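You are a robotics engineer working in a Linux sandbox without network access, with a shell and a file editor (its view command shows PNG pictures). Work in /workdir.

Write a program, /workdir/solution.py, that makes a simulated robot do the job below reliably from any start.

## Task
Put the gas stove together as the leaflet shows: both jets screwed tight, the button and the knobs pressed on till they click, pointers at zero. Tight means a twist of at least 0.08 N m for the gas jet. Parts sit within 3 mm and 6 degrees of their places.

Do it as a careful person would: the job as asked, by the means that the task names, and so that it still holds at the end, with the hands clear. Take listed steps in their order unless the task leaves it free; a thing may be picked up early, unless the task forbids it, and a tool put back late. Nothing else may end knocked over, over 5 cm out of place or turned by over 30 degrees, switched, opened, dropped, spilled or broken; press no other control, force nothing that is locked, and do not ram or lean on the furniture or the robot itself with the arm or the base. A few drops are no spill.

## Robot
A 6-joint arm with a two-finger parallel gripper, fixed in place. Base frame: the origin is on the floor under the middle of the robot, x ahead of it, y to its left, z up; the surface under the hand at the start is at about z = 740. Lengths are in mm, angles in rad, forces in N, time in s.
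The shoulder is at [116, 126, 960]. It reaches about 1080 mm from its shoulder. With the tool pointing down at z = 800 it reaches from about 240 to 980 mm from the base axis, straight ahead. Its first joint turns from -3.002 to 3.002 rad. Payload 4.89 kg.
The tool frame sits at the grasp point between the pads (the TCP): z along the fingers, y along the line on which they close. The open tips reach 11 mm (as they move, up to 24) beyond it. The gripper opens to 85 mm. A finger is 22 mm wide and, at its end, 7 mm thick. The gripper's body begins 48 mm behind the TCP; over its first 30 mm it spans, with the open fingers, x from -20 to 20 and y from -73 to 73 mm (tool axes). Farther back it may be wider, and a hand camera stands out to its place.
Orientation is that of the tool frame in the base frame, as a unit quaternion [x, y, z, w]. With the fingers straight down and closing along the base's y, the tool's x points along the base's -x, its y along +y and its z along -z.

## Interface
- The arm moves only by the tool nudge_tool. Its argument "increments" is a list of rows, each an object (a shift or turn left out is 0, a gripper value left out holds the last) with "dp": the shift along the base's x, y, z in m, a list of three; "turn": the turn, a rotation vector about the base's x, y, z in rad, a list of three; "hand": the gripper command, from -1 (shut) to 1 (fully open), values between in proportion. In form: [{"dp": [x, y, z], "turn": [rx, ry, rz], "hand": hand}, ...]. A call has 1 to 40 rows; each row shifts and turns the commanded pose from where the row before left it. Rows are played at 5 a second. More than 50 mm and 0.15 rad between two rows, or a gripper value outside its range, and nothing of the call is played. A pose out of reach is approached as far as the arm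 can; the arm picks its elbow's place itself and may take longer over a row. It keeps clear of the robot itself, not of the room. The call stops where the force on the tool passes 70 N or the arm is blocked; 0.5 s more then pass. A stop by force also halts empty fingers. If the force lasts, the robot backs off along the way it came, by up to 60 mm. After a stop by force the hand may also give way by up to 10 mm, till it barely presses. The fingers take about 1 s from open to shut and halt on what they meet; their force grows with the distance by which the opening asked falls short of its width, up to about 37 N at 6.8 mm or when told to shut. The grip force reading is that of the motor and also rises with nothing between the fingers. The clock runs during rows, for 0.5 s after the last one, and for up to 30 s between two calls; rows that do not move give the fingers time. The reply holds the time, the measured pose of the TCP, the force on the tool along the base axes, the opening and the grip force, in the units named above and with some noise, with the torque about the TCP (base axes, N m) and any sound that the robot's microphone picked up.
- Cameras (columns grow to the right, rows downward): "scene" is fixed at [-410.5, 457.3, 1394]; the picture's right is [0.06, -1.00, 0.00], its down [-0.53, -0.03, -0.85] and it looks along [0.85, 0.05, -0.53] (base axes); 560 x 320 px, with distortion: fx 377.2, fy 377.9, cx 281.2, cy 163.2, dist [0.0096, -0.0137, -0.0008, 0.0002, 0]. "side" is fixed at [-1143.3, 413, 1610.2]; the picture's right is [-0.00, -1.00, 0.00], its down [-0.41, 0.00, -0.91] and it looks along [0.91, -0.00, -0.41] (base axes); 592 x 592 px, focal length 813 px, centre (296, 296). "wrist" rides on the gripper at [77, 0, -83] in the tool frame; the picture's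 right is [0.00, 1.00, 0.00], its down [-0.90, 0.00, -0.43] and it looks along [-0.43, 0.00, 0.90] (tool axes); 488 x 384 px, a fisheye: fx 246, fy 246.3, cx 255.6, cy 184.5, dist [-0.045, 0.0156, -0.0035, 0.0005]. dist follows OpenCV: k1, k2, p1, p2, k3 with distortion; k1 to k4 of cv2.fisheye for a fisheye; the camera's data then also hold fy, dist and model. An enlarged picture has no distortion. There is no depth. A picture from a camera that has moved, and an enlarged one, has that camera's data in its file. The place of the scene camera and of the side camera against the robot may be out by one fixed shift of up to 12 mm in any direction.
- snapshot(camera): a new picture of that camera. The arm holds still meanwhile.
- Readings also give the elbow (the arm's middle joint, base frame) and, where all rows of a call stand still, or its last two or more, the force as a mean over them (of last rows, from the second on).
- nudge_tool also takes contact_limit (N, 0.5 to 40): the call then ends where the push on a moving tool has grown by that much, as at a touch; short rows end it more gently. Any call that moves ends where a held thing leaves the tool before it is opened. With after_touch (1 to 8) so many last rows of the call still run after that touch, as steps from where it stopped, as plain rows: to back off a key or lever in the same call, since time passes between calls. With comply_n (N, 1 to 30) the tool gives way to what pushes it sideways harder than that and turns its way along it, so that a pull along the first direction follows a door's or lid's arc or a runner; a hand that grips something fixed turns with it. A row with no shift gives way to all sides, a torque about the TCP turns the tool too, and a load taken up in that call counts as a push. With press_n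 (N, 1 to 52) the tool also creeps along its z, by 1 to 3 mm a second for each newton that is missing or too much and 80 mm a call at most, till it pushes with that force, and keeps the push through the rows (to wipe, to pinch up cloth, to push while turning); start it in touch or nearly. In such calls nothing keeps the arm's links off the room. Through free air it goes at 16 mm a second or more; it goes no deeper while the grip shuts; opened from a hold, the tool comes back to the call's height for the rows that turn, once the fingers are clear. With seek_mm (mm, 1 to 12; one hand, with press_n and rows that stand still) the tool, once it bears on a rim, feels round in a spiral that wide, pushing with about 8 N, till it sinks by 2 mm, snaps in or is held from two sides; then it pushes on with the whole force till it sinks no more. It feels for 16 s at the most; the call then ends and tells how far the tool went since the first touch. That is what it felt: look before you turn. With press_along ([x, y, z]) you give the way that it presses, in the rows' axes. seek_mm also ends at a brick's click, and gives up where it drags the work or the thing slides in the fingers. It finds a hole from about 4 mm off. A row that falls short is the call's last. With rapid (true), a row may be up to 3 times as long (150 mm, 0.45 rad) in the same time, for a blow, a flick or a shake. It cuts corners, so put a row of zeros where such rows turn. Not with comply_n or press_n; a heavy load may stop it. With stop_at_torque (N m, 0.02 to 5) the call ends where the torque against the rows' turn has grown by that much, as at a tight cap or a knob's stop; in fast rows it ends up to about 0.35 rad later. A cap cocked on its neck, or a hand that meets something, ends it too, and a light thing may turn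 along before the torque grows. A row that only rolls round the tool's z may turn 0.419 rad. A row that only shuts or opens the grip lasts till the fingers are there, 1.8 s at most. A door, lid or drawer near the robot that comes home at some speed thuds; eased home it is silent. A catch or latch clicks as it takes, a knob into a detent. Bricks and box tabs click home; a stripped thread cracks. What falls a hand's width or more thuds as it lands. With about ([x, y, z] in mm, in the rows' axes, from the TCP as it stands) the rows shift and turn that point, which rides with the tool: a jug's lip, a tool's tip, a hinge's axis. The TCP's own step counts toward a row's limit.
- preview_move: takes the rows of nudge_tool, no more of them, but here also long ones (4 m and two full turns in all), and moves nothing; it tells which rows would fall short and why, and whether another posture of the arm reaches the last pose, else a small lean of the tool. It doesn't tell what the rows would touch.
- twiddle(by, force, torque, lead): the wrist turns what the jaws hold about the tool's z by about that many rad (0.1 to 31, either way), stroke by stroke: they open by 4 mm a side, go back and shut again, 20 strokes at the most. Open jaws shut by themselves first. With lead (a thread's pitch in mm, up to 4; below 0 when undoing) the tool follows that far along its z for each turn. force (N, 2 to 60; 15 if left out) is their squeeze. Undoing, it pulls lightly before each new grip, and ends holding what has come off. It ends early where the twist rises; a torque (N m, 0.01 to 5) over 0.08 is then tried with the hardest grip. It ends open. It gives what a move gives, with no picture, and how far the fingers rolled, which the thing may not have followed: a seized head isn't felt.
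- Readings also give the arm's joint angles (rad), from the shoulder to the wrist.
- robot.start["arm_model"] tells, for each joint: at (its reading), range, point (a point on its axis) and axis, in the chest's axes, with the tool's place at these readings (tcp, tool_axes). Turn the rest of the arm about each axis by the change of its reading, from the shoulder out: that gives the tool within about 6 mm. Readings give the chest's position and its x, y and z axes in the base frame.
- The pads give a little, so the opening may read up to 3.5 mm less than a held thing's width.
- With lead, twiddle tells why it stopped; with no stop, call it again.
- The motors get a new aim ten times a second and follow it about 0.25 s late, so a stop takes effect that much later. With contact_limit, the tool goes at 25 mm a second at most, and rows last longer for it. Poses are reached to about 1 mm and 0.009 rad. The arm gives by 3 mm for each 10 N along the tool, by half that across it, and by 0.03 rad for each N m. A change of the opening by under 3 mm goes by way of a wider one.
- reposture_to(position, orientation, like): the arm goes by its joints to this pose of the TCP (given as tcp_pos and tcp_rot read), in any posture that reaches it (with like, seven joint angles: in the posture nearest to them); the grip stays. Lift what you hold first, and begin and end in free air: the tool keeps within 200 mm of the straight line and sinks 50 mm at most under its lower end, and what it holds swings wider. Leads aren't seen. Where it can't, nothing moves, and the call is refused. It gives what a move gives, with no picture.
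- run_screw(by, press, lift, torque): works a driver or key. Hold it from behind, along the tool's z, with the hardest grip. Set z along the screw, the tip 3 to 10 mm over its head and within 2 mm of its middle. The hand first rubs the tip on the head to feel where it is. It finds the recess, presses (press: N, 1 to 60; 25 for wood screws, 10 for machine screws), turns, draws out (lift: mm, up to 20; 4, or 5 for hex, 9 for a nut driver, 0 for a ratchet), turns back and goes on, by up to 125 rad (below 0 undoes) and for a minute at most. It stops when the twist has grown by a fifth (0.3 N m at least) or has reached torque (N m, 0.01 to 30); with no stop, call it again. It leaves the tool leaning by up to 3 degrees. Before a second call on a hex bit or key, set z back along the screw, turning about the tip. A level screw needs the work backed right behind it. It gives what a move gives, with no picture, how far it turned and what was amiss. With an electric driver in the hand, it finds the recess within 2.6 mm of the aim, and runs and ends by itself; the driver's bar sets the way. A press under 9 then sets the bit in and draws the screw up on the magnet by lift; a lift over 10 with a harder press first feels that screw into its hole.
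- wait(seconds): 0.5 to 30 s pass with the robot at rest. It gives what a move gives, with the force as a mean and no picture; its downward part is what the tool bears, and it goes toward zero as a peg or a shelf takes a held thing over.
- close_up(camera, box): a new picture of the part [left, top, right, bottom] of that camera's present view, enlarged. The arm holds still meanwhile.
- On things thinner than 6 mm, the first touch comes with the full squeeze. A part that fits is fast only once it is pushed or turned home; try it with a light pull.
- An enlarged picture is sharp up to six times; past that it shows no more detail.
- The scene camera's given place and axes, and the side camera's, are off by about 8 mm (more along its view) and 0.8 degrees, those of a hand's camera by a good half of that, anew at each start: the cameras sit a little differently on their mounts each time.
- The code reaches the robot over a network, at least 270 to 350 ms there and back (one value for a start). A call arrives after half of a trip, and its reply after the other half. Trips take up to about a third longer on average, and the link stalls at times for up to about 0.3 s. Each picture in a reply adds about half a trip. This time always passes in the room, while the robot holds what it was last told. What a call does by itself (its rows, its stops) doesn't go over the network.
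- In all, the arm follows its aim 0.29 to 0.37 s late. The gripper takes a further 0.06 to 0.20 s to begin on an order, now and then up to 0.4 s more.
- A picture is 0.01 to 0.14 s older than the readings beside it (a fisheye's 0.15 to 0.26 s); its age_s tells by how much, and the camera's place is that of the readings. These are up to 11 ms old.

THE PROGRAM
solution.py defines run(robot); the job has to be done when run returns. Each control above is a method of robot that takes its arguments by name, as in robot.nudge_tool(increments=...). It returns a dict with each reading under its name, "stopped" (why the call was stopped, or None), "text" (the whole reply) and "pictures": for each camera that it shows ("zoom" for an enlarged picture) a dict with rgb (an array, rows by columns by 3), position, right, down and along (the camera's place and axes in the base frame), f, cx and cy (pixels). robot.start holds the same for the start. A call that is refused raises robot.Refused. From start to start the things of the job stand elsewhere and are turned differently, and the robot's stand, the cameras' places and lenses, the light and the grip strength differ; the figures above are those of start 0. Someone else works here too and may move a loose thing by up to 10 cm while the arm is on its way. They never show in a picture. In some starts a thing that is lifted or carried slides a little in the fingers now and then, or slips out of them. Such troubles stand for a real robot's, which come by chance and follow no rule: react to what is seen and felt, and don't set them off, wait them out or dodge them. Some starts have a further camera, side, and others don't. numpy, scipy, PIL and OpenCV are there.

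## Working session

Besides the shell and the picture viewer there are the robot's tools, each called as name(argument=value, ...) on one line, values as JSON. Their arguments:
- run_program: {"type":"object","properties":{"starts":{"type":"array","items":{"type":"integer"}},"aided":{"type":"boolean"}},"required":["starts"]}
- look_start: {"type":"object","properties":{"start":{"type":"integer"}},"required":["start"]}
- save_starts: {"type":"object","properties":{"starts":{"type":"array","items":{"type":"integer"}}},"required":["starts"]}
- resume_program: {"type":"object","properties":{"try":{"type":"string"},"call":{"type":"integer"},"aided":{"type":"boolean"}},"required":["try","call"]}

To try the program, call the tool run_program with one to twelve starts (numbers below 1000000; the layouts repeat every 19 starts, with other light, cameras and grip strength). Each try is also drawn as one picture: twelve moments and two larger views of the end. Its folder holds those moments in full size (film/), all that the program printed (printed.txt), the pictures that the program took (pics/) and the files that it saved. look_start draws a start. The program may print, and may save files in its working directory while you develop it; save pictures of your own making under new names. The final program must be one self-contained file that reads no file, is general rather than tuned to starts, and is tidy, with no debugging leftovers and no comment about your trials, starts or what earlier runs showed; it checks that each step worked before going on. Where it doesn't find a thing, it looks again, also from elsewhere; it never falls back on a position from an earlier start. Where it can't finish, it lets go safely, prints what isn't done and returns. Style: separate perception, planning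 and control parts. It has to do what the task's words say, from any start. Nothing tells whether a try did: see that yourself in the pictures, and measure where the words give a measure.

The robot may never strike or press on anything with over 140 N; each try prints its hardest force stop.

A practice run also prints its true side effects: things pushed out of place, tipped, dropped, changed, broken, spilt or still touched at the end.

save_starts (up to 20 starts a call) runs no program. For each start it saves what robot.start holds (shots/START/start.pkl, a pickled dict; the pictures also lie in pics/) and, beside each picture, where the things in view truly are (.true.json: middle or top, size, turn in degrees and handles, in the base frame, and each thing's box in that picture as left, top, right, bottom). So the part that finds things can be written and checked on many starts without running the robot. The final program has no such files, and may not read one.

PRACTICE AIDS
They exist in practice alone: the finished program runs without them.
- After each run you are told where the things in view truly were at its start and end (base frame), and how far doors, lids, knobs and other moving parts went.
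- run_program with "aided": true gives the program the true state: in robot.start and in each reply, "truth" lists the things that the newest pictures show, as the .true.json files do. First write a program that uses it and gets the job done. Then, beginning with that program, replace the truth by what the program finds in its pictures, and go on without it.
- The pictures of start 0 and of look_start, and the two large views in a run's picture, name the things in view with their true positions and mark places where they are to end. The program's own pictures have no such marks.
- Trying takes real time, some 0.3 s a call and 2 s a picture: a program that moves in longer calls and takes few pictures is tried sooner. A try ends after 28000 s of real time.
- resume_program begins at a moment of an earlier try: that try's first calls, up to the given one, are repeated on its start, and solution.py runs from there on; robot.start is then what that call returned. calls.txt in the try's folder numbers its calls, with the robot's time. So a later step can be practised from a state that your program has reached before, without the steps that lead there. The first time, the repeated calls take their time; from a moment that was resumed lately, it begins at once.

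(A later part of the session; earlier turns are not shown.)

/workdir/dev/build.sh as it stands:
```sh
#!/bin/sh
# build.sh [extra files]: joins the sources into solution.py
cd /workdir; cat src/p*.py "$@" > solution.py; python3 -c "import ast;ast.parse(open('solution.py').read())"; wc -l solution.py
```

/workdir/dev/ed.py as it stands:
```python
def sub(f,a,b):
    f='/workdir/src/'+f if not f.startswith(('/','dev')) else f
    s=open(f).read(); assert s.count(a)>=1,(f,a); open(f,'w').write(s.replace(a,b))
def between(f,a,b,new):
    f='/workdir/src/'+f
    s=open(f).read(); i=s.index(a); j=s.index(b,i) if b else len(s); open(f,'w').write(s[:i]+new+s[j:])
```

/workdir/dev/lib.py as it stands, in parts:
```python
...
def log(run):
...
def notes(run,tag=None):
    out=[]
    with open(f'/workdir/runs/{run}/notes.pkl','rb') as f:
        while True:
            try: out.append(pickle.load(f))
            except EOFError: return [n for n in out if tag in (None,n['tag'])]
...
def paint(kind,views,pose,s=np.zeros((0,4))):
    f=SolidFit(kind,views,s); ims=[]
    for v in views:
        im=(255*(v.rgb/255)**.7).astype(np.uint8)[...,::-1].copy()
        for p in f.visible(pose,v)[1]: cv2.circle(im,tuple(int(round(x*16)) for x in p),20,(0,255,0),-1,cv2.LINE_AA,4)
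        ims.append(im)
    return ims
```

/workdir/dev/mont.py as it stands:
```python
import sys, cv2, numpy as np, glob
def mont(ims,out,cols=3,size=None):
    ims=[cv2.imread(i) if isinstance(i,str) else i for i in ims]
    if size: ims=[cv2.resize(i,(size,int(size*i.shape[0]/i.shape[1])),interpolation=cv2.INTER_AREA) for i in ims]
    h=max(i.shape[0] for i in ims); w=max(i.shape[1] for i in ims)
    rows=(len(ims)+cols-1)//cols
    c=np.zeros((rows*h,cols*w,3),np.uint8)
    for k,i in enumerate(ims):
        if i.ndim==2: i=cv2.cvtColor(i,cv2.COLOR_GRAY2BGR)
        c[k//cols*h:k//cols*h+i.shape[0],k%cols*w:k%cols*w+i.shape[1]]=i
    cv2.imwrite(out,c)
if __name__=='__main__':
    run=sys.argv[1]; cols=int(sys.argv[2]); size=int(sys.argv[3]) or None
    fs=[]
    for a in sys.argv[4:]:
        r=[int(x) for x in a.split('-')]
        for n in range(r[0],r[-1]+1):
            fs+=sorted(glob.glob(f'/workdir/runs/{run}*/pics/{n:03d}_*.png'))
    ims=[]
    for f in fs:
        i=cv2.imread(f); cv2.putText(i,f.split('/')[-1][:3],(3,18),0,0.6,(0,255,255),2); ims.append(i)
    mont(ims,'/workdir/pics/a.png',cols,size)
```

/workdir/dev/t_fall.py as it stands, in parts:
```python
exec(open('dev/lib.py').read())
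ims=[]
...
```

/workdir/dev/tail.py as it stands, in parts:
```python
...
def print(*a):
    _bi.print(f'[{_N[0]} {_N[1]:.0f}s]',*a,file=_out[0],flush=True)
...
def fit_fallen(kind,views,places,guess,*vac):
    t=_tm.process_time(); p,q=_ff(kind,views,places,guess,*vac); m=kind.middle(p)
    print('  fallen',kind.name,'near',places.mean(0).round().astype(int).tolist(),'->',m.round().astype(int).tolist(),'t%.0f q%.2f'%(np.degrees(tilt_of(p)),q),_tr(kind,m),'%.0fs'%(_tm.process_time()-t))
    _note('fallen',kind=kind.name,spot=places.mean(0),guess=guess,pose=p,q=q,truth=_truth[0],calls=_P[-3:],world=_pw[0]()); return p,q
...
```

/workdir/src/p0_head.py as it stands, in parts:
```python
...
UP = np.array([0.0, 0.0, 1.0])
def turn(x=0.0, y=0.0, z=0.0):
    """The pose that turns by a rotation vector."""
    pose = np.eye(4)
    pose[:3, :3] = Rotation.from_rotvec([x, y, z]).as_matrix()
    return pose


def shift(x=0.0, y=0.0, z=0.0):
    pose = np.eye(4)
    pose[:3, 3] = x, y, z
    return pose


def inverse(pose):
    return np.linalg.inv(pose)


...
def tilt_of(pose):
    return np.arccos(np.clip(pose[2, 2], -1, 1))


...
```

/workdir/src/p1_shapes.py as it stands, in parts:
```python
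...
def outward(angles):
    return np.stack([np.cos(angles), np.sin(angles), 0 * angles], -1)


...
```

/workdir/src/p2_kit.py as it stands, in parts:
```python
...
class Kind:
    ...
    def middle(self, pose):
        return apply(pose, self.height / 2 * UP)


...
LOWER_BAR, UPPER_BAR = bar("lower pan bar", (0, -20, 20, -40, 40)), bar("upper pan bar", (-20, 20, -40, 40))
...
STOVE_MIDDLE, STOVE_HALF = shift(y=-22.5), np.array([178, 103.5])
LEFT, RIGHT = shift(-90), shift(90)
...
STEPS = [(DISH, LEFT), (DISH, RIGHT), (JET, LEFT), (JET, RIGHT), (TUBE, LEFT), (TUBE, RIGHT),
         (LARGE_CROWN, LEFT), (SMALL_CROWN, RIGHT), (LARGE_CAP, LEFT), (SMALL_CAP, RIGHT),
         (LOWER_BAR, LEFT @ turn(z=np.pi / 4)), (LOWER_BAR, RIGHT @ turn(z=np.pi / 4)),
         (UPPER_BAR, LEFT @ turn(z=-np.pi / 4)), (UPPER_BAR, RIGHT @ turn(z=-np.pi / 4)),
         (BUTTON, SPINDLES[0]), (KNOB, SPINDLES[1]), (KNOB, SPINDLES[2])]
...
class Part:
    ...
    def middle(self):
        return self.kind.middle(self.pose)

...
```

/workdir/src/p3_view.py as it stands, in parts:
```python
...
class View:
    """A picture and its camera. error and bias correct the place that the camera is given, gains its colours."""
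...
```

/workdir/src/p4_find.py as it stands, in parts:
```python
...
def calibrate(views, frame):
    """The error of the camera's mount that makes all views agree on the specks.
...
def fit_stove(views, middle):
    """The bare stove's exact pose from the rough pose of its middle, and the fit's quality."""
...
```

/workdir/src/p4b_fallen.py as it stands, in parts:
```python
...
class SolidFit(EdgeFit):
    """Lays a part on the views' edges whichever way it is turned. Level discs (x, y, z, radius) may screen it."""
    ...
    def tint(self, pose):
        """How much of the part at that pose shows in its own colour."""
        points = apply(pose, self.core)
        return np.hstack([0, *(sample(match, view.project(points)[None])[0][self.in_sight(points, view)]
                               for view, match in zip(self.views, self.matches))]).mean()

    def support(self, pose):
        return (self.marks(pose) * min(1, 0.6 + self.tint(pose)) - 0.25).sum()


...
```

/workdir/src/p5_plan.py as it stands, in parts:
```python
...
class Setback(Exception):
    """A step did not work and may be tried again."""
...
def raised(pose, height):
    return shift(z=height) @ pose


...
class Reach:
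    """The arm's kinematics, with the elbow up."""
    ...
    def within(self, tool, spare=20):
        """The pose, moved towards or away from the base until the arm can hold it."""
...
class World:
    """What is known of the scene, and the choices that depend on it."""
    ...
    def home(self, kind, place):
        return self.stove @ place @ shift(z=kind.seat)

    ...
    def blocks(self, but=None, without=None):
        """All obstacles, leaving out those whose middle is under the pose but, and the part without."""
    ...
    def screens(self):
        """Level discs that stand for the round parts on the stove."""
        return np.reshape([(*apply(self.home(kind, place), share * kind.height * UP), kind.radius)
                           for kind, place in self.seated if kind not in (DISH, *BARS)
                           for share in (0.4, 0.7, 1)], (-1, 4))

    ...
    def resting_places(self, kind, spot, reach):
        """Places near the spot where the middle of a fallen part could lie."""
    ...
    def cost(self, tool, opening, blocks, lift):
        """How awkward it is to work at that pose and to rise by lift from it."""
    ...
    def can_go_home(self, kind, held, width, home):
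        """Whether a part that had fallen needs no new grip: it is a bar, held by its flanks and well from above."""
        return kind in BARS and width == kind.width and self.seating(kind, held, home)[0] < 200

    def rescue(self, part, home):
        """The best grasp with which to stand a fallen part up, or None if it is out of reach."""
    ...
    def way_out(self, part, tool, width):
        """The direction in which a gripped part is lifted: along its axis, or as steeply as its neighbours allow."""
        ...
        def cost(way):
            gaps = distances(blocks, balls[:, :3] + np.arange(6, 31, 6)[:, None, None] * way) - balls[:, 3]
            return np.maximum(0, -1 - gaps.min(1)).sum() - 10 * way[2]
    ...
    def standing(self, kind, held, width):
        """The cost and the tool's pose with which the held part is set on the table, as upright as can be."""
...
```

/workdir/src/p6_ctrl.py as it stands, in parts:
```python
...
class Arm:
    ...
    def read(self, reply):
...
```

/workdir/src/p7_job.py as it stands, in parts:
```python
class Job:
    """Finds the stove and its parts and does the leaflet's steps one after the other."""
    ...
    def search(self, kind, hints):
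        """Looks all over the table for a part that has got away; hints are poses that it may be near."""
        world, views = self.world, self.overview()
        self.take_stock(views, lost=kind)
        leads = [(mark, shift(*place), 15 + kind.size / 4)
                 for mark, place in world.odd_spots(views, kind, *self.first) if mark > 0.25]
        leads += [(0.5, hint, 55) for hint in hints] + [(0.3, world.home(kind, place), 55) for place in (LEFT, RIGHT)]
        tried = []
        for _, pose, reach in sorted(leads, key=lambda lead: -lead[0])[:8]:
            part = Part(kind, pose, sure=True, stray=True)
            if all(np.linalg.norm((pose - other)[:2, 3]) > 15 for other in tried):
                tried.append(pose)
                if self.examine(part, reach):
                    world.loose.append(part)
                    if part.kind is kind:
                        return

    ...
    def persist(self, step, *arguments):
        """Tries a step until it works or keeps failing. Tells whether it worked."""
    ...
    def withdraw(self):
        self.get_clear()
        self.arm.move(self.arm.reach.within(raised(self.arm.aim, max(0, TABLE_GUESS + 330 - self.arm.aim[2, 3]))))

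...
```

View /workdir/pics/a.png

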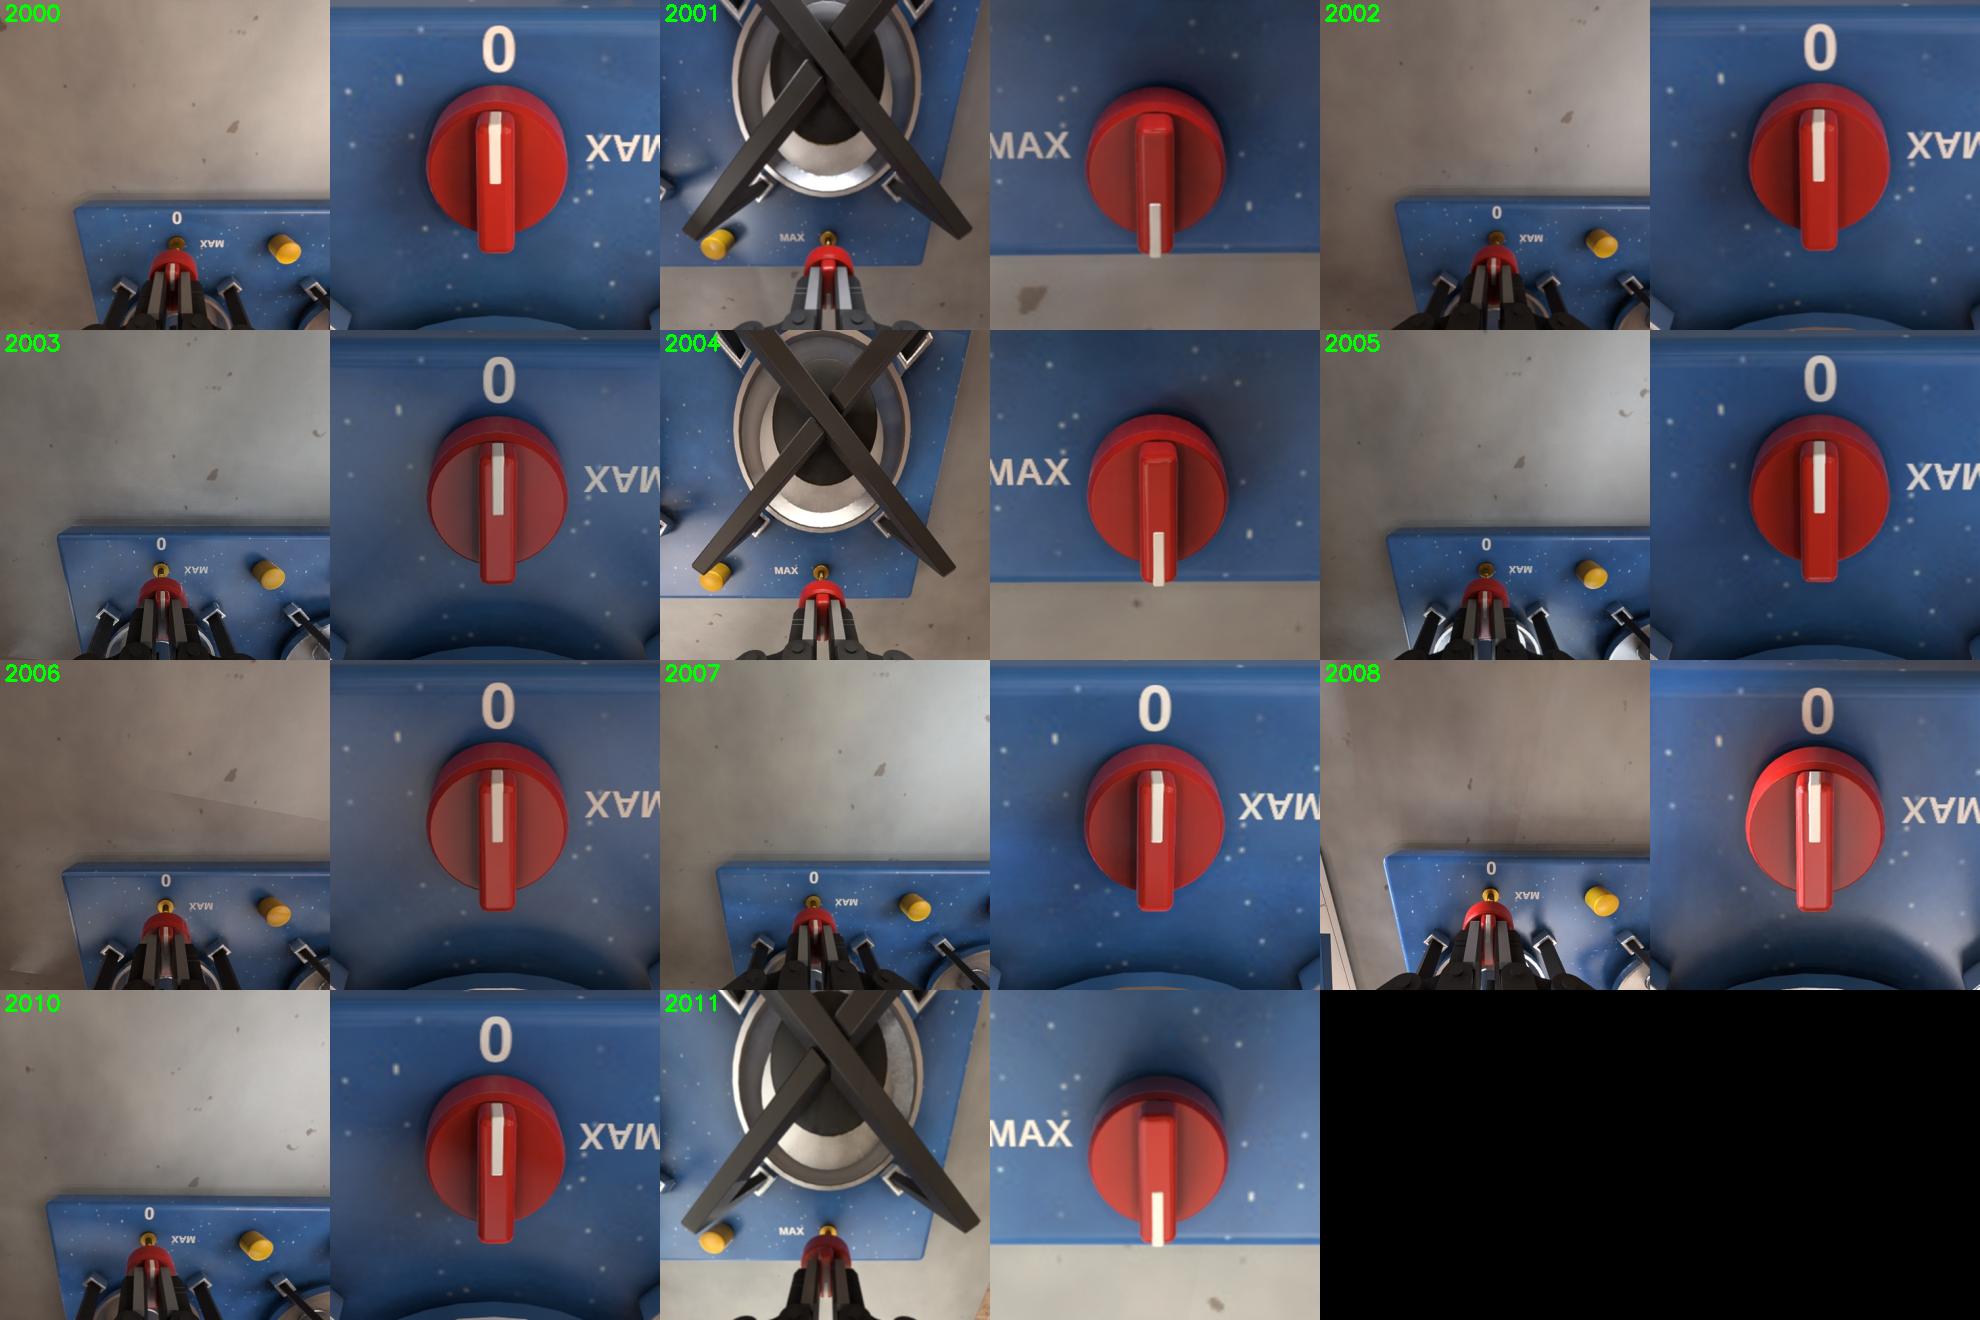

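View /workdir/pics/b.png

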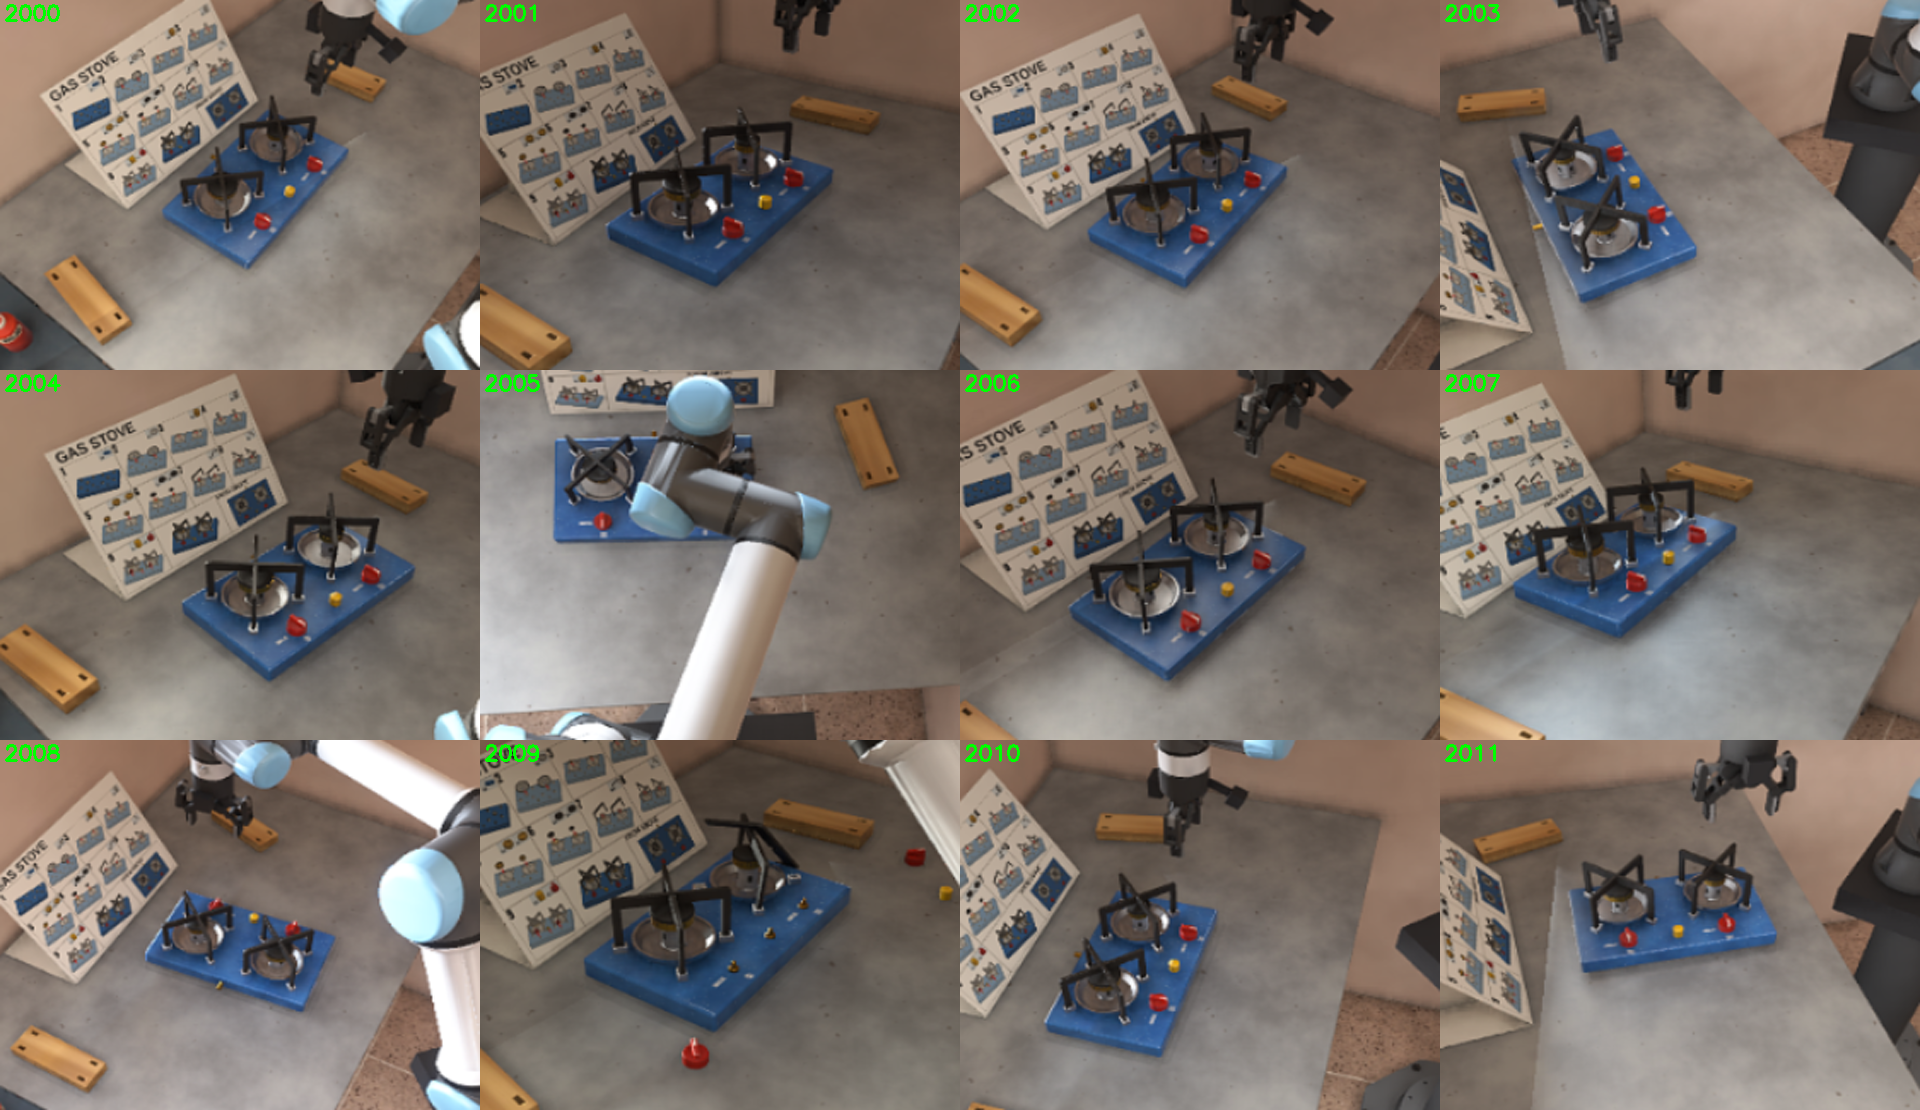

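```bash
cd /workdir; awk '$1>355' runs/036_start2009/calls.txt | awk '{printf "%s:%s%s ", $1, substr($4,1,1), ($4=="close_up"?"@"int($2):"")}'; echo; cat > /tmp/b.py <<'E'
exec(open('dev/lib.py').read())
fs=sorted(glob.glob('runs/036_start2009/pics/*.png'),key=lambda f:int(f.split('/')[-1].split('_')[0]))
print([f.split('/')[-1][:5] for f in fs[-90:]])
z=[f for i,f in enumerate(fs) if 'zoom' in f and 'zoom' in fs[i-1]][-18:]
ims=[]
for f in z:
    im=cv2.imread(f); cv2.putText(im,f.split('/')[-1][:3],(4,30),0,1,(0,255,0),2); ims.append(im)
mont(ims,'pics/a.png',6,320)
E
python /tmp/b.py
```

```text
356:n 357:c@969 358:n 359:c@978 360:n 361:c@1016 362:n 363:c@1022 364:n 365:c@1029 366:n 367:n 368:s 369:c@1068 370:n 371:n 372:s 373:c@1074 374:n 375:n 376:s 377:c@1080 378:n 379:n 380:s 381:c@1086 382:n 383:n 384:s 385:c@1092 386:n 387:s 388:c@1097 389:n 390:s 391:c@1107 392:n 393:n 394:s 395:c@1113 396:n 397:n 398:s 399:c@1119 400:n 401:n 402:s 403:c@1126 404:n 405:n 406:s 407:c@1131 408:n 409:n 410:s 411:c@1137 412:n 413:n 414:c@1149 415:n 416:n 417:c@1156 418:n 419:n 420:c@1165 421:n 422:c@1203 423:n 424:c@1208 425:n 426:n 427:c@1218 428:n 429:n 430:n 431:s 432:c@1259 433:n 434:n 435:s 436:c@1265 437:n 438:n 439:s 440:c@1271 441:n 442:n 443:s 444:c@1277 445:n 446:n 447:s 448:c@1283 449:n 450:n 451:s 452:c@1289 453:n 454:n 455:s 456:c@1299 457:n 458:n 459:s 460:c@1305 461:n 462:n 463:s 464:c@1311 465:n 466:n 467:s 468:c@1317 469:n 470:n 471:s 472:c@1323 473:n 474:n 475:s 476:c@1329 477:n 478:n 479:c@1340 480:n 481:n 482:c@1347 483:n 484:n 485:c@1356 486:n 487:n 488:c@1395 489:n 490:n 491:c@1402 492:n 493:n 494:c@1411 495:n 496:n 
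['321_z', '323_z', '327_z', '329_z', '339_z', '340_z', '353_z', '355_z', '357_z', '359_z', '367_z', '368_z', '383_w', '384_z', '386_w', '387_z', '389_w', '390_z', '392_w', '393_z', '395_w', '396_z', '398_w', '399_z', '401_z', '403_z', '406_z', '408_z', '410_z', '413_z', '416_w', '417_z', '420_w', '421_z', '424_w', '425_z', '429_w', '430_z', '433_w', '434_z', '436_w', '437_z', '439_w', '440_z', '443_w', '444_z', '447_w', '448_z', '451_w', '452_z', '455_w', '456_z', '459_w', '460_z', '464_z', '467_z', '470_z', '472_z', '475_z', '478_z', '482_w', '483_z', '486_w', '487_z', '490_w', '491_z', '495_w', '496_z', '499_w', '500_z', '503_w', '504_z', '507_w', '508_z', '511_w', '512_z', '515_w', '516_z', '519_w', '520_z', '523_w', '524_z', '527_w', '528_z', '531_z', '535_z', '538_z', '541_z', '544_z', '547_z']
```

View /workdir/pics/a.png

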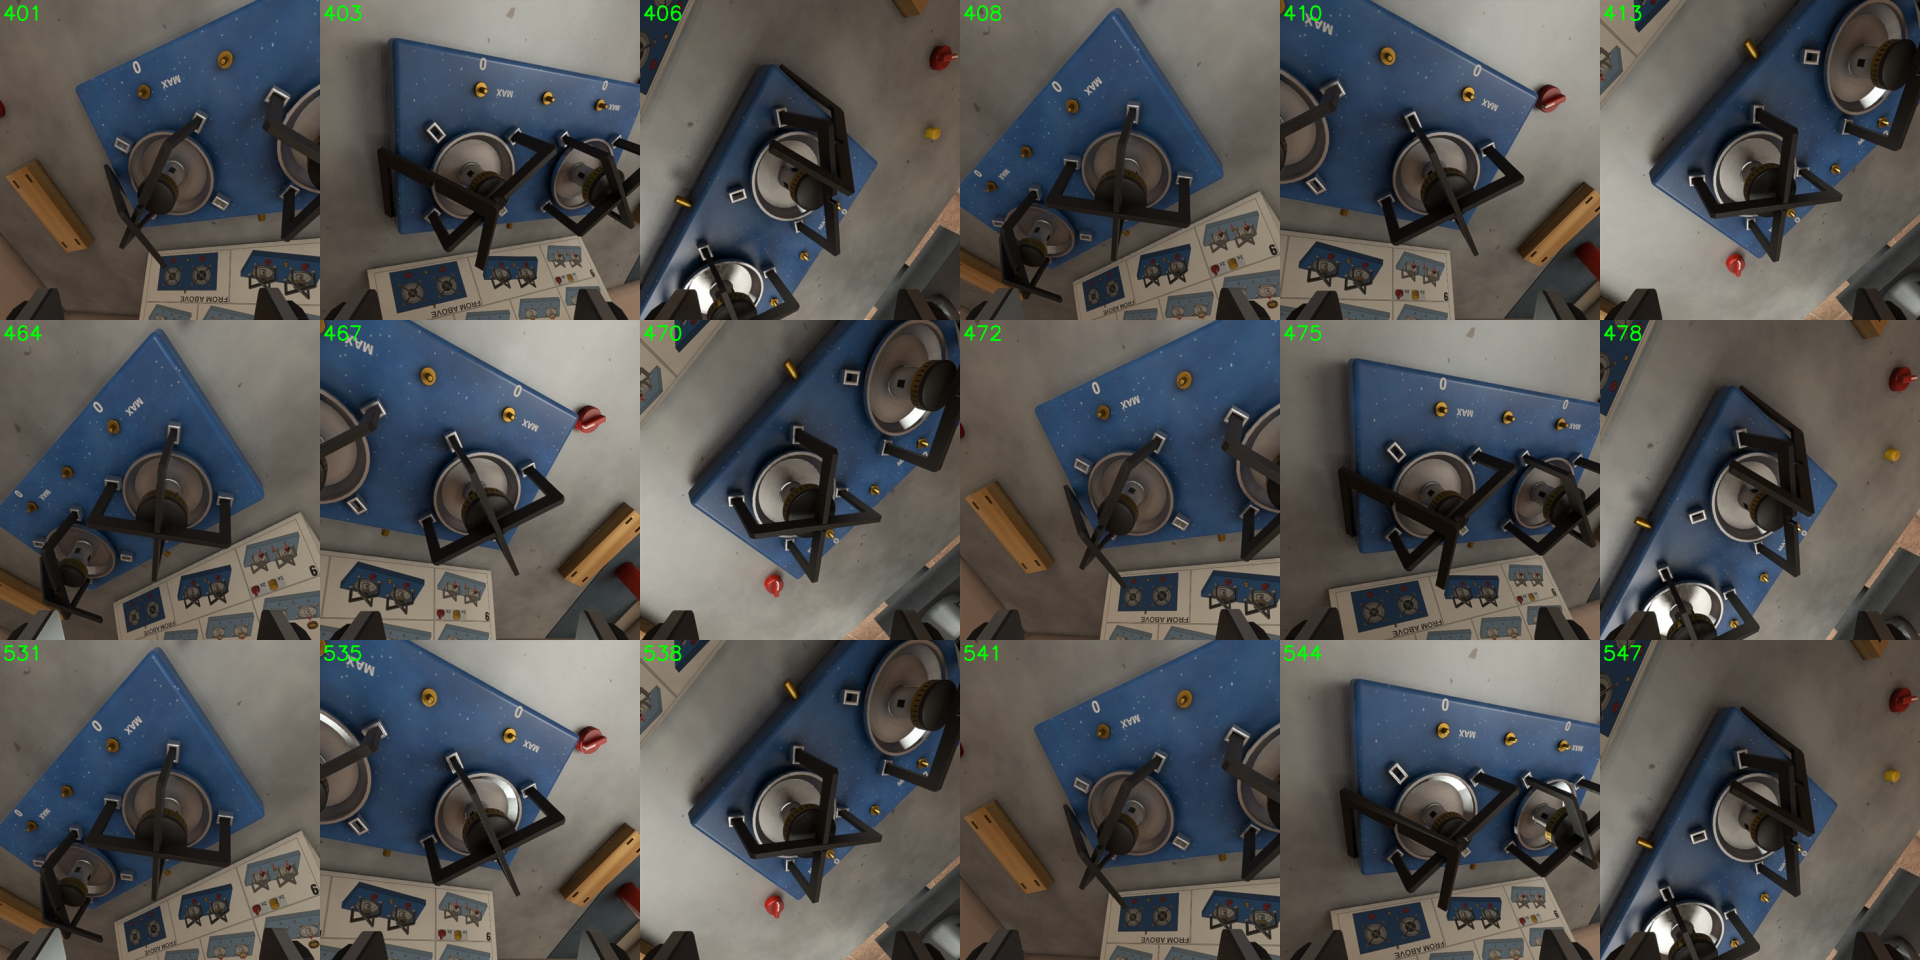

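```bash
cd /workdir; cat runs/036_start2009/pics/401_zoom.json | head -c 600; echo; cat > dev/t_2009.py <<'E'
exec(open('dev/lib.py').read())
D='runs/036_start2009/pics/'
fs=sorted(glob.glob(D+'*.png'),key=lambda f:int(f.split('/')[-1].split('_')[0]))
def P(f):
    p=json.load(open(f[:-3]+'json')); p={k:(np.array(v) if isinstance(v,list) else v) for k,v in p.items()}; p['rgb']=cv2.imread(f)[...,::-1].copy(); return p
if not os.path.exists('/tmp/c2009.pkl'):
    z=[f for i,f in enumerate(fs) if 'zoom' in f and 'zoom' in fs[i-1]][:9]
    pics=[P(f) for f in z]; middle=shift(604,-30,786)@turn(z=-np.pi/2)
    err,specks,d=calibrate([View(p) for p in pics],middle); middle=raised(middle,specks[0,2]-786)
    stove,q=fit_stove([View(p,err) for p in pics],middle); print(d,q,stove.round(1)); pickle.dump((err,stove),open('/tmp/c2009.pkl','wb'))
err,stove=pickle.load(open('/tmp/c2009.pkl','rb'))
W=World(Reach(log('034_start33')[0][2])); W.stove=stove; x,y,z=(stove@STOVE_MIDDLE)[:3,3]; W.table=shift(x,y,z-46)@turn(z=np.arctan2(y,x)); W.seated=STEPS[:13]
W.leaflet=notes('034_start33','take_stock')[0]['leaflet']
if __name__=='__main__' and len(sys.argv)>1:
    ims=[]; k=UPPER_BAR; home=W.home(k,RIGHT)
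    for ns in ((401,403,406),(472,475,478))[int(sys.argv[1]):][:1]:
        views=[View(P(D+f'{n}_zoom.png'),err) for n in ns]
        for spot,reach in ((k.middle(home),55),(k.middle(home),100),(np.array([654,-178,826.]),48)):
            places=W.resting_places(k,spot,reach); t=time.time()
            p,q=fit_fallen(k,views,places,home,W.is_vacant,W.screens()); f=SolidFit(k,views,W.screens())
            print(ns,reach,k.middle(p).round(),'t%.0f q%.2f tint %.2f sup %.0f %.0fs'%(np.degrees(tilt_of(p)),q,f.tint(p),f.support(p),time.time()-t),flush=True); ims+=paint(k,views,p,W.screens())
    mont(ims,f'pics/{"ab"[int(sys.argv[1])]}.png',3,400); pickle.dump(p,open('/tmp/p2009.pkl','wb'))
E
python dev/t_2009.py; (python dev/t_2009.py 1 > /tmp/o1.txt 2>&1 &); python dev/t_2009.py 0; sleep 8; cat /tmp/o1.txt
```

```text
{"position": [510.1, 29.6, 1093.2], "right": [0.3429, 0.879, -0.3314], "down": [0.7848, -0.0742, 0.6153], "along": [0.5163, -0.4711, -0.7152], "f": 421.0, "cx": 256.4, "cy": 371.6, "age_s": 0.204}
0.1515334911304446 0.8080536705383731 [[  0.    1.    0.  626.8]
 [ -1.    0.    0.  -29. ]
 [  0.    0.    1.  783.9]
 [  0.    0.    0.    1. ]]
(401, 403, 406) 55 [ 645. -178.  829.] t94 q0.28 tint 0.57 sup 14 39s
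(401, 403, 406) 100 [ 655. -177.  824.] t79 q0.67 tint 0.65 sup 216 32s
(401, 403, 406) 48 [ 655. -177.  824.] t79 q0.67 tint 0.65 sup 216 29s
(472, 475, 478) 55 [ 641. -170.  841.] t89 q0.28 tint 0.41 sup 14 37s
(472, 475, 478) 100 [ 655. -177.  824.] t79 q0.67 tint 0.67 sup 217 35s
(472, 475, 478) 48 [ 655. -177.  824.] t79 q0.67 tint 0.67 sup 217 27s
```

```bash
cd /workdir; cat > /tmp/e.py <<'E'
exec(open('dev/ed.py').read())
sub('p7_job.py','''        leads += [(0.5, hint, 55) for hint in hints] + [(0.3, world.home(kind, place), 55) for place in (LEFT, RIGHT)]
''','''        tumble = max(55, 0.55 * kind.size)
        leads += [(0.5, hint, tumble) for hint in hints]
        leads += [(0.3, world.home(kind, place), tumble) for place in (LEFT, RIGHT)]
''')
E
python /tmp/e.py; cat > /tmp/a.py <<'E'
exec(open('dev/t_2009.py').read())
p=pickle.load(open('/tmp/p2009.pkl','rb')); part=Part(UPPER_BAR,p,True,True); W.loose.append(part); home=W.home(*STEPS[13])
g=W.rescue(part,home); print(p.round(2)); print(g.tool.round(2),g.width); held=inverse(g.tool)@p; print(inverse(held).round(2))
print(W.way_out(part,*g),W.cost(g.tool,g.width+12,W.blocks(without=part),60),W.can_go_home(UPPER_BAR,held,g.width,home),W.standing(UPPER_BAR,held,g.width)[0])
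E
python /tmp/a.py
cat > dev/x_bars.py <<'E'

# ---- practice only: lets bars fall over the stove
_C=dict(step=None,done=set()); _travel=Job.travel
def _ct(j,goal):
    a=j.arm; n=_C['step']
    if j.part is None or n in _C['done'] or n<11: return _travel(j,goal)
    _C['done'].add(n); rng=np.random.default_rng([2,n,int(abs(j.robot.start['tcp_pos'][0]*10))])
    if n==11 and rng.uniform()>0.5: return _travel(j,goal)
    off=rng.uniform(15,70)*outward(np.array(rng.uniform(0,6.28)))
    _travel(j,a.reach.within(shift(*off+(60*UP if n>11 else 40*UP))@goal@turn(z=rng.uniform(-.3,.3)),3)); print('DROP',j.part.kind.name,off.round())
    a.read(j.robot.nudge_tool(increments=[dict(hand=min(1,(j.width+14)/42.5-1))]+[{}]*2)); a.aim=a.pose; a.opening=j.width+14
    raise Setback('the part has been dropped %d'%n)
Job.travel=_ct
def _cr(j):
    j.persist(j.prepare)
    for n in range(14):
        _C['step']=n
        if n in (2,3): j.world.seated.append(STEPS[n])
        elif not j.persist(j.mount,n): print('FAILED STEP',n); break
    j.withdraw()
Job.run=_cr
_WATCH=1500
E
dev/build.sh dev/tail.py dev/x_bars.py
```

```text
[[  -0.12    0.18   -0.98  701.02]
 [  -0.58   -0.81   -0.08 -173.53]
 [  -0.81    0.56    0.2   814.82]
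 [   0.      0.      0.      1.  ]]
[[  -0.38   -0.18    0.91  601.92]
 [  -0.58    0.81   -0.09 -167.  ]
 [  -0.72   -0.56   -0.41  855.5 ]
 [   0.      0.      0.      1.  ]] 6
[[  0.96   0.     0.28 -25.02]
 [ -0.    -1.     0.    -0.  ]
 [  0.28  -0.    -0.96 104.36]
 [  0.     0.     0.     1.  ]]
[0. 0. 1.] 9.943355334504062 True 1.7424010882254533
2407 solution.py
```

run_program(starts=[33,5,8,12])

```text
start 33: the program ran to its end; ended at 1071 s after 371 calls; force stops 0; side effects: none; picture: runs/037_start33/film.png
truly, at the start (base frame, mm): gas stove body middle [614.0, -30.0, 775.0], turned -90.0 degrees; drip dish middle [700.0, 246.0, 749.0], turned -174.0 degrees; mixer tube middle [434.0, 40.0, 760.0], turned 161.0 degrees; large flame crown middle [590.0, 215.0, 752.0], turned -90.0 degrees; large burner cap middle [485.0, 290.0, 747.0], turned 45.0 degrees; lower pan bar middle [673.0, 355.0, 793.0], turned -13.0 degrees; upper pan bar middle [682.0, 394.0, 793.0], turned -13.0 degrees; drip dish middle [667.0, -290.0, 749.0], turned -90.0 degrees; mixer tube middle [321.0, -308.0, 760.0], turned 93.0 degrees; small flame crown middle [686.0, -519.0, 752.0], turned 106.0 degrees; small burner cap middle [427.0, -145.0, 747.0], turned 39.0 degrees; lower pan bar middle [662.0, -385.0, 793.0], turned 5.0 degrees; upper pan bar middle [665.0, -425.0, 793.0], turned 5.0 degrees; gas jet middle [358.0, 109.0, 748.0], turned -52.0 degrees; stove knob middle [499.0, 191.0, 753.0], turned 42.0 degrees; gas jet middle [541.0, -312.0, 748.0], turned 143.0 degrees
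truly, at the end (base frame, mm): gas stove body middle [614.0, -30.0, 775.0], turned -90.0 degrees; drip dish middle [627.0, 60.0, 795.0], turned -82.0 degrees; mixer tube middle [627.0, 60.0, 811.0], turned 130.0 degrees; large flame crown middle [627.0, 60.0, 835.0], turned -165.0 degrees; large burner cap middle [626.0, 60.0, 848.0], turned 14.0 degrees; lower pan bar middle [628.0, 60.0, 834.0], turned -45.0 degrees; upper pan bar middle [627.0, 60.0, 834.0], turned -135.0 degrees; drip dish middle [627.0, -120.0, 795.0], turned -24.0 degrees; mixer tube middle [627.0, -120.0, 811.0], turned 138.0 degrees; small flame crown middle [627.0, -121.0, 835.0], turned 121.0 degrees; small burner cap middle [628.0, -121.0, 848.0], turned 54.0 degrees; lower pan bar middle [630.0, -117.0, 833.0], turned -45.0 degrees; upper pan bar middle [802.0, 109.0, 774.0], turned -92.0 degrees; gas jet middle [358.0, 109.0, 748.0], turned -52.0 degrees; stove knob middle [499.0, 191.0, 753.0], turned 42.0 degrees; gas jet middle [541.0, -312.0, 748.0], turned 143.0 degrees

start 5: the program ran to its end; ended at 1090 s after 375 calls; force stops 0; side effects: stove low bar0 is still touched; picture: runs/037_start5/film.png
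truly, at the start (base frame, mm): gas stove body middle [629.0, -23.0, 775.0], turned -87.0 degrees; drip dish middle [710.0, 235.0, 749.0], turned -90.0 degrees; mixer tube middle [458.0, 166.0, 760.0], turned -133.0 degrees; large flame crown middle [590.0, 215.0, 752.0], turned -90.0 degrees; large burner cap middle [422.0, 271.0, 747.0], turned -132.0 degrees; lower pan bar middle [686.0, 360.0, 793.0], turned -9.0 degrees; upper pan bar middle [692.0, 400.0, 793.0], turned -9.0 degrees; drip dish middle [685.0, -282.0, 749.0], turned -90.0 degrees; mixer tube middle [416.0, -253.0, 760.0], turned 75.0 degrees; small flame crown middle [635.0, -518.0, 752.0], turned -61.0 degrees; small burner cap middle [390.0, -42.0, 747.0], turned 28.0 degrees; lower pan bar middle [672.0, -403.0, 793.0], turned 5.0 degrees; upper pan bar middle [676.0, -443.0, 793.0], turned 5.0 degrees; gas jet middle [462.0, 52.0, 748.0], turned -3.0 degrees; stove knob middle [522.0, 249.0, 753.0], turned -150.0 degrees; gas jet middle [427.0, -164.0, 748.0], turned 164.0 degrees
truly, at the end (base frame, mm): gas stove body middle [629.0, -23.0, 775.0], turned -87.0 degrees; drip dish middle [638.0, 68.0, 795.0], turned -133.0 degrees; mixer tube middle [638.0, 67.0, 811.0], turned -176.0 degrees; large flame crown middle [637.0, 67.0, 835.0], turned -163.0 degrees; large burner cap middle [636.0, 67.0, 848.0], turned -159.0 degrees; lower pan bar middle [630.0, 62.0, 852.0], turned 48.0 degrees; upper pan bar middle [857.0, 366.0, 788.0], turned 53.0 degrees; drip dish middle [647.0, -112.0, 795.0], turned -41.0 degrees; mixer tube middle [647.0, -112.0, 811.0], turned 108.0 degrees; small flame crown middle [647.0, -113.0, 835.0], turned -42.0 degrees; small burner cap middle [648.0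, -113.0, 848.0], turned 30.0 degrees; lower pan bar middle [636.0, 64.0, 833.0], turned -42.0 degrees; upper pan bar middle [676.0, -442.0, 793.0], turned 5.0 degrees; gas jet middle [462.0, 52.0, 748.0], turned -3.0 degrees; stove knob middle [522.0, 249.0, 753.0], turned -150.0 degrees; gas jet middle [427.0, -164.0, 748.0], turned 164.0 degrees

start 8: the program ran to its end; ended at 1167 s after 448 calls; force stops 0; side effects: none; picture: runs/037_start8/film.png
truly, at the start (base frame, mm): gas stove body middle [526.0, 483.0, 775.0], turned -45.0 degrees; drip dish middle [389.0, 726.0, 749.0], turned -53.0 degrees; mixer tube middle [341.0, 363.0, 760.0], turned 130.0 degrees; large flame crown middle [144.0, 658.0, 752.0], turned 134.0 degrees; large burner cap middle [214.0, 437.0, 747.0], turned 173.0 degrees; lower pan bar middle [324.0, 810.0, 793.0], turned 34.0 degrees; upper pan bar middle [301.0, 843.0, 793.0], turned 34.0 degrees; drip dish middle [766.0, 350.0, 749.0], turned -44.0 degrees; mixer tube middle [750.0, 465.0, 760.0], turned -114.0 degrees; small flame crown middle [728.0, 141.0, 752.0], turned -105.0 degrees; small burner cap middle [554.0, 90.0, 747.0], turned 137.0 degrees; lower pan bar middle [836.0, 262.0, 793.0], turned 26.0 degrees; upper pan bar middle [853.0, 226.0, 793.0], turned 26.0 degrees; gas jet middle [277.0, 494.0, 748.0], turned 62.0 degrees; stove knob middle [257.0, 685.0, 753.0], turned 117.0 degrees; gas jet middle [524.0, 267.0, 748.0], turned -164.0 degrees
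truly, at the end (base frame, mm): gas stove body middle [526.0, 483.0, 775.0], turned -45.0 degrees; drip dish middle [472.0, 556.0, 795.0], turned -7.0 degrees; mixer tube middle [472.0, 557.0, 811.0], turned 117.0 degrees; large flame crown middle [472.0, 557.0, 835.0], turned 89.0 degrees; large burner cap middle [472.0, 557.0, 848.0], turned 158.0 degrees; lower pan bar middle [471.0, 556.0, 834.0], turned 0.0 degrees; upper pan bar middle [302.0, 842.0, 793.0], turned 34.0 degrees; drip dish middle [599.0, 429.0, 795.0], turned 33.0 degrees; mixer tube middle [599.0, 430.0, 811.0], turned -114.0 degrees; small flame crown middle [599.0, 430.0, 835.0], turned -75.0 degrees; small burner cap middle [600.0, 430.0, 848.0], turned 162.0 degrees; lower pan bar middle [469.0, 292.0, 743.0], turned 136.0 degrees; upper pan bar middle [853.0, 225.0, 793.0], turned 26.0 degrees; gas jet middle [277.0, 494.0, 748.0], turned 62.0 degrees; stove knob middle [257.0, 685.0, 753.0], turned 117.0 degrees; gas jet middle [494.0, 268.0, 748.0], turned 103.0 degrees

start 12: the program ran to its end; ended at 1154 s after 448 calls; force stops 0; side effects: none; picture: runs/037_start12/film.png
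truly, at the start (base frame, mm): gas stove body middle [601.0, 459.0, 775.0], turned -47.0 degrees; drip dish middle [427.0, 745.0, 749.0], turned -41.0 degrees; mixer tube middle [427.0, 238.0, 760.0], turned -85.0 degrees; large flame crown middle [401.0, 601.0, 752.0], turned -47.0 degrees; large burner cap middle [159.0, 482.0, 747.0], turned -62.0 degrees; lower pan bar middle [267.0, 713.0, 793.0], turned 45.0 degrees; upper pan bar middle [239.0, 741.0, 793.0], turned 45.0 degrees; drip dish middle [817.0, 307.0, 749.0], turned -42.0 degrees; mixer tube middle [459.0, 334.0, 760.0], turned -22.0 degrees; small flame crown middle [636.0, 62.0, 752.0], turned 99.0 degrees; small burner cap middle [1001.0, 157.0, 747.0], turned 107.0 degrees; lower pan bar middle [883.0, 241.0, 793.0], turned 39.0 degrees; upper pan bar middle [908.0, 210.0, 793.0], turned 39.0 degrees; gas jet middle [216.0, 395.0, 748.0], turned 123.0 degrees; stove knob middle [335.0, 650.0, 753.0], turned -101.0 degrees; stove knob middle [740.0, 172.0, 753.0], turned 18.0 degrees
truly, at the end (base frame, mm): gas stove body middle [601.0, 459.0, 775.0], turned -47.0 degrees; drip dish middle [550.0, 534.0, 795.0], turned -70.0 degrees; mixer tube middle [672.0, 402.0, 811.0], turned -73.0 degrees; large flame crown middle [550.0, 534.0, 835.0], turned -110.0 degrees; large burner cap middle [550.0, 534.0, 848.0], turned -79.0 degrees; lower pan bar middle [576.0, 313.0, 788.0], turned 132.0 degrees; upper pan bar middle [239.0, 741.0, 793.0], turned 45.0 degrees; drip dish middle [672.0, 402.0, 795.0], turned 30.0 degrees; mixer tube middle [549.0, 535.0, 811.0], turned -27.0 degrees; small flame crown middle [671.0, 402.0, 835.0], turned -177.0 degrees; small burner cap middle [671.0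, 401.0, 848.0], turned 119.0 degrees; lower pan bar middle [549.0, 536.0, 834.0], turned -2.0 degrees; upper pan bar middle [908.0, 210.0, 793.0], turned 39.0 degrees; gas jet middle [216.0, 395.0, 748.0], turned 123.0 degrees; stove knob middle [335.0, 650.0, 753.0], turned -101.0 degrees; stove knob middle [740.0, 172.0, 753.0], turned 18.0 degrees
```

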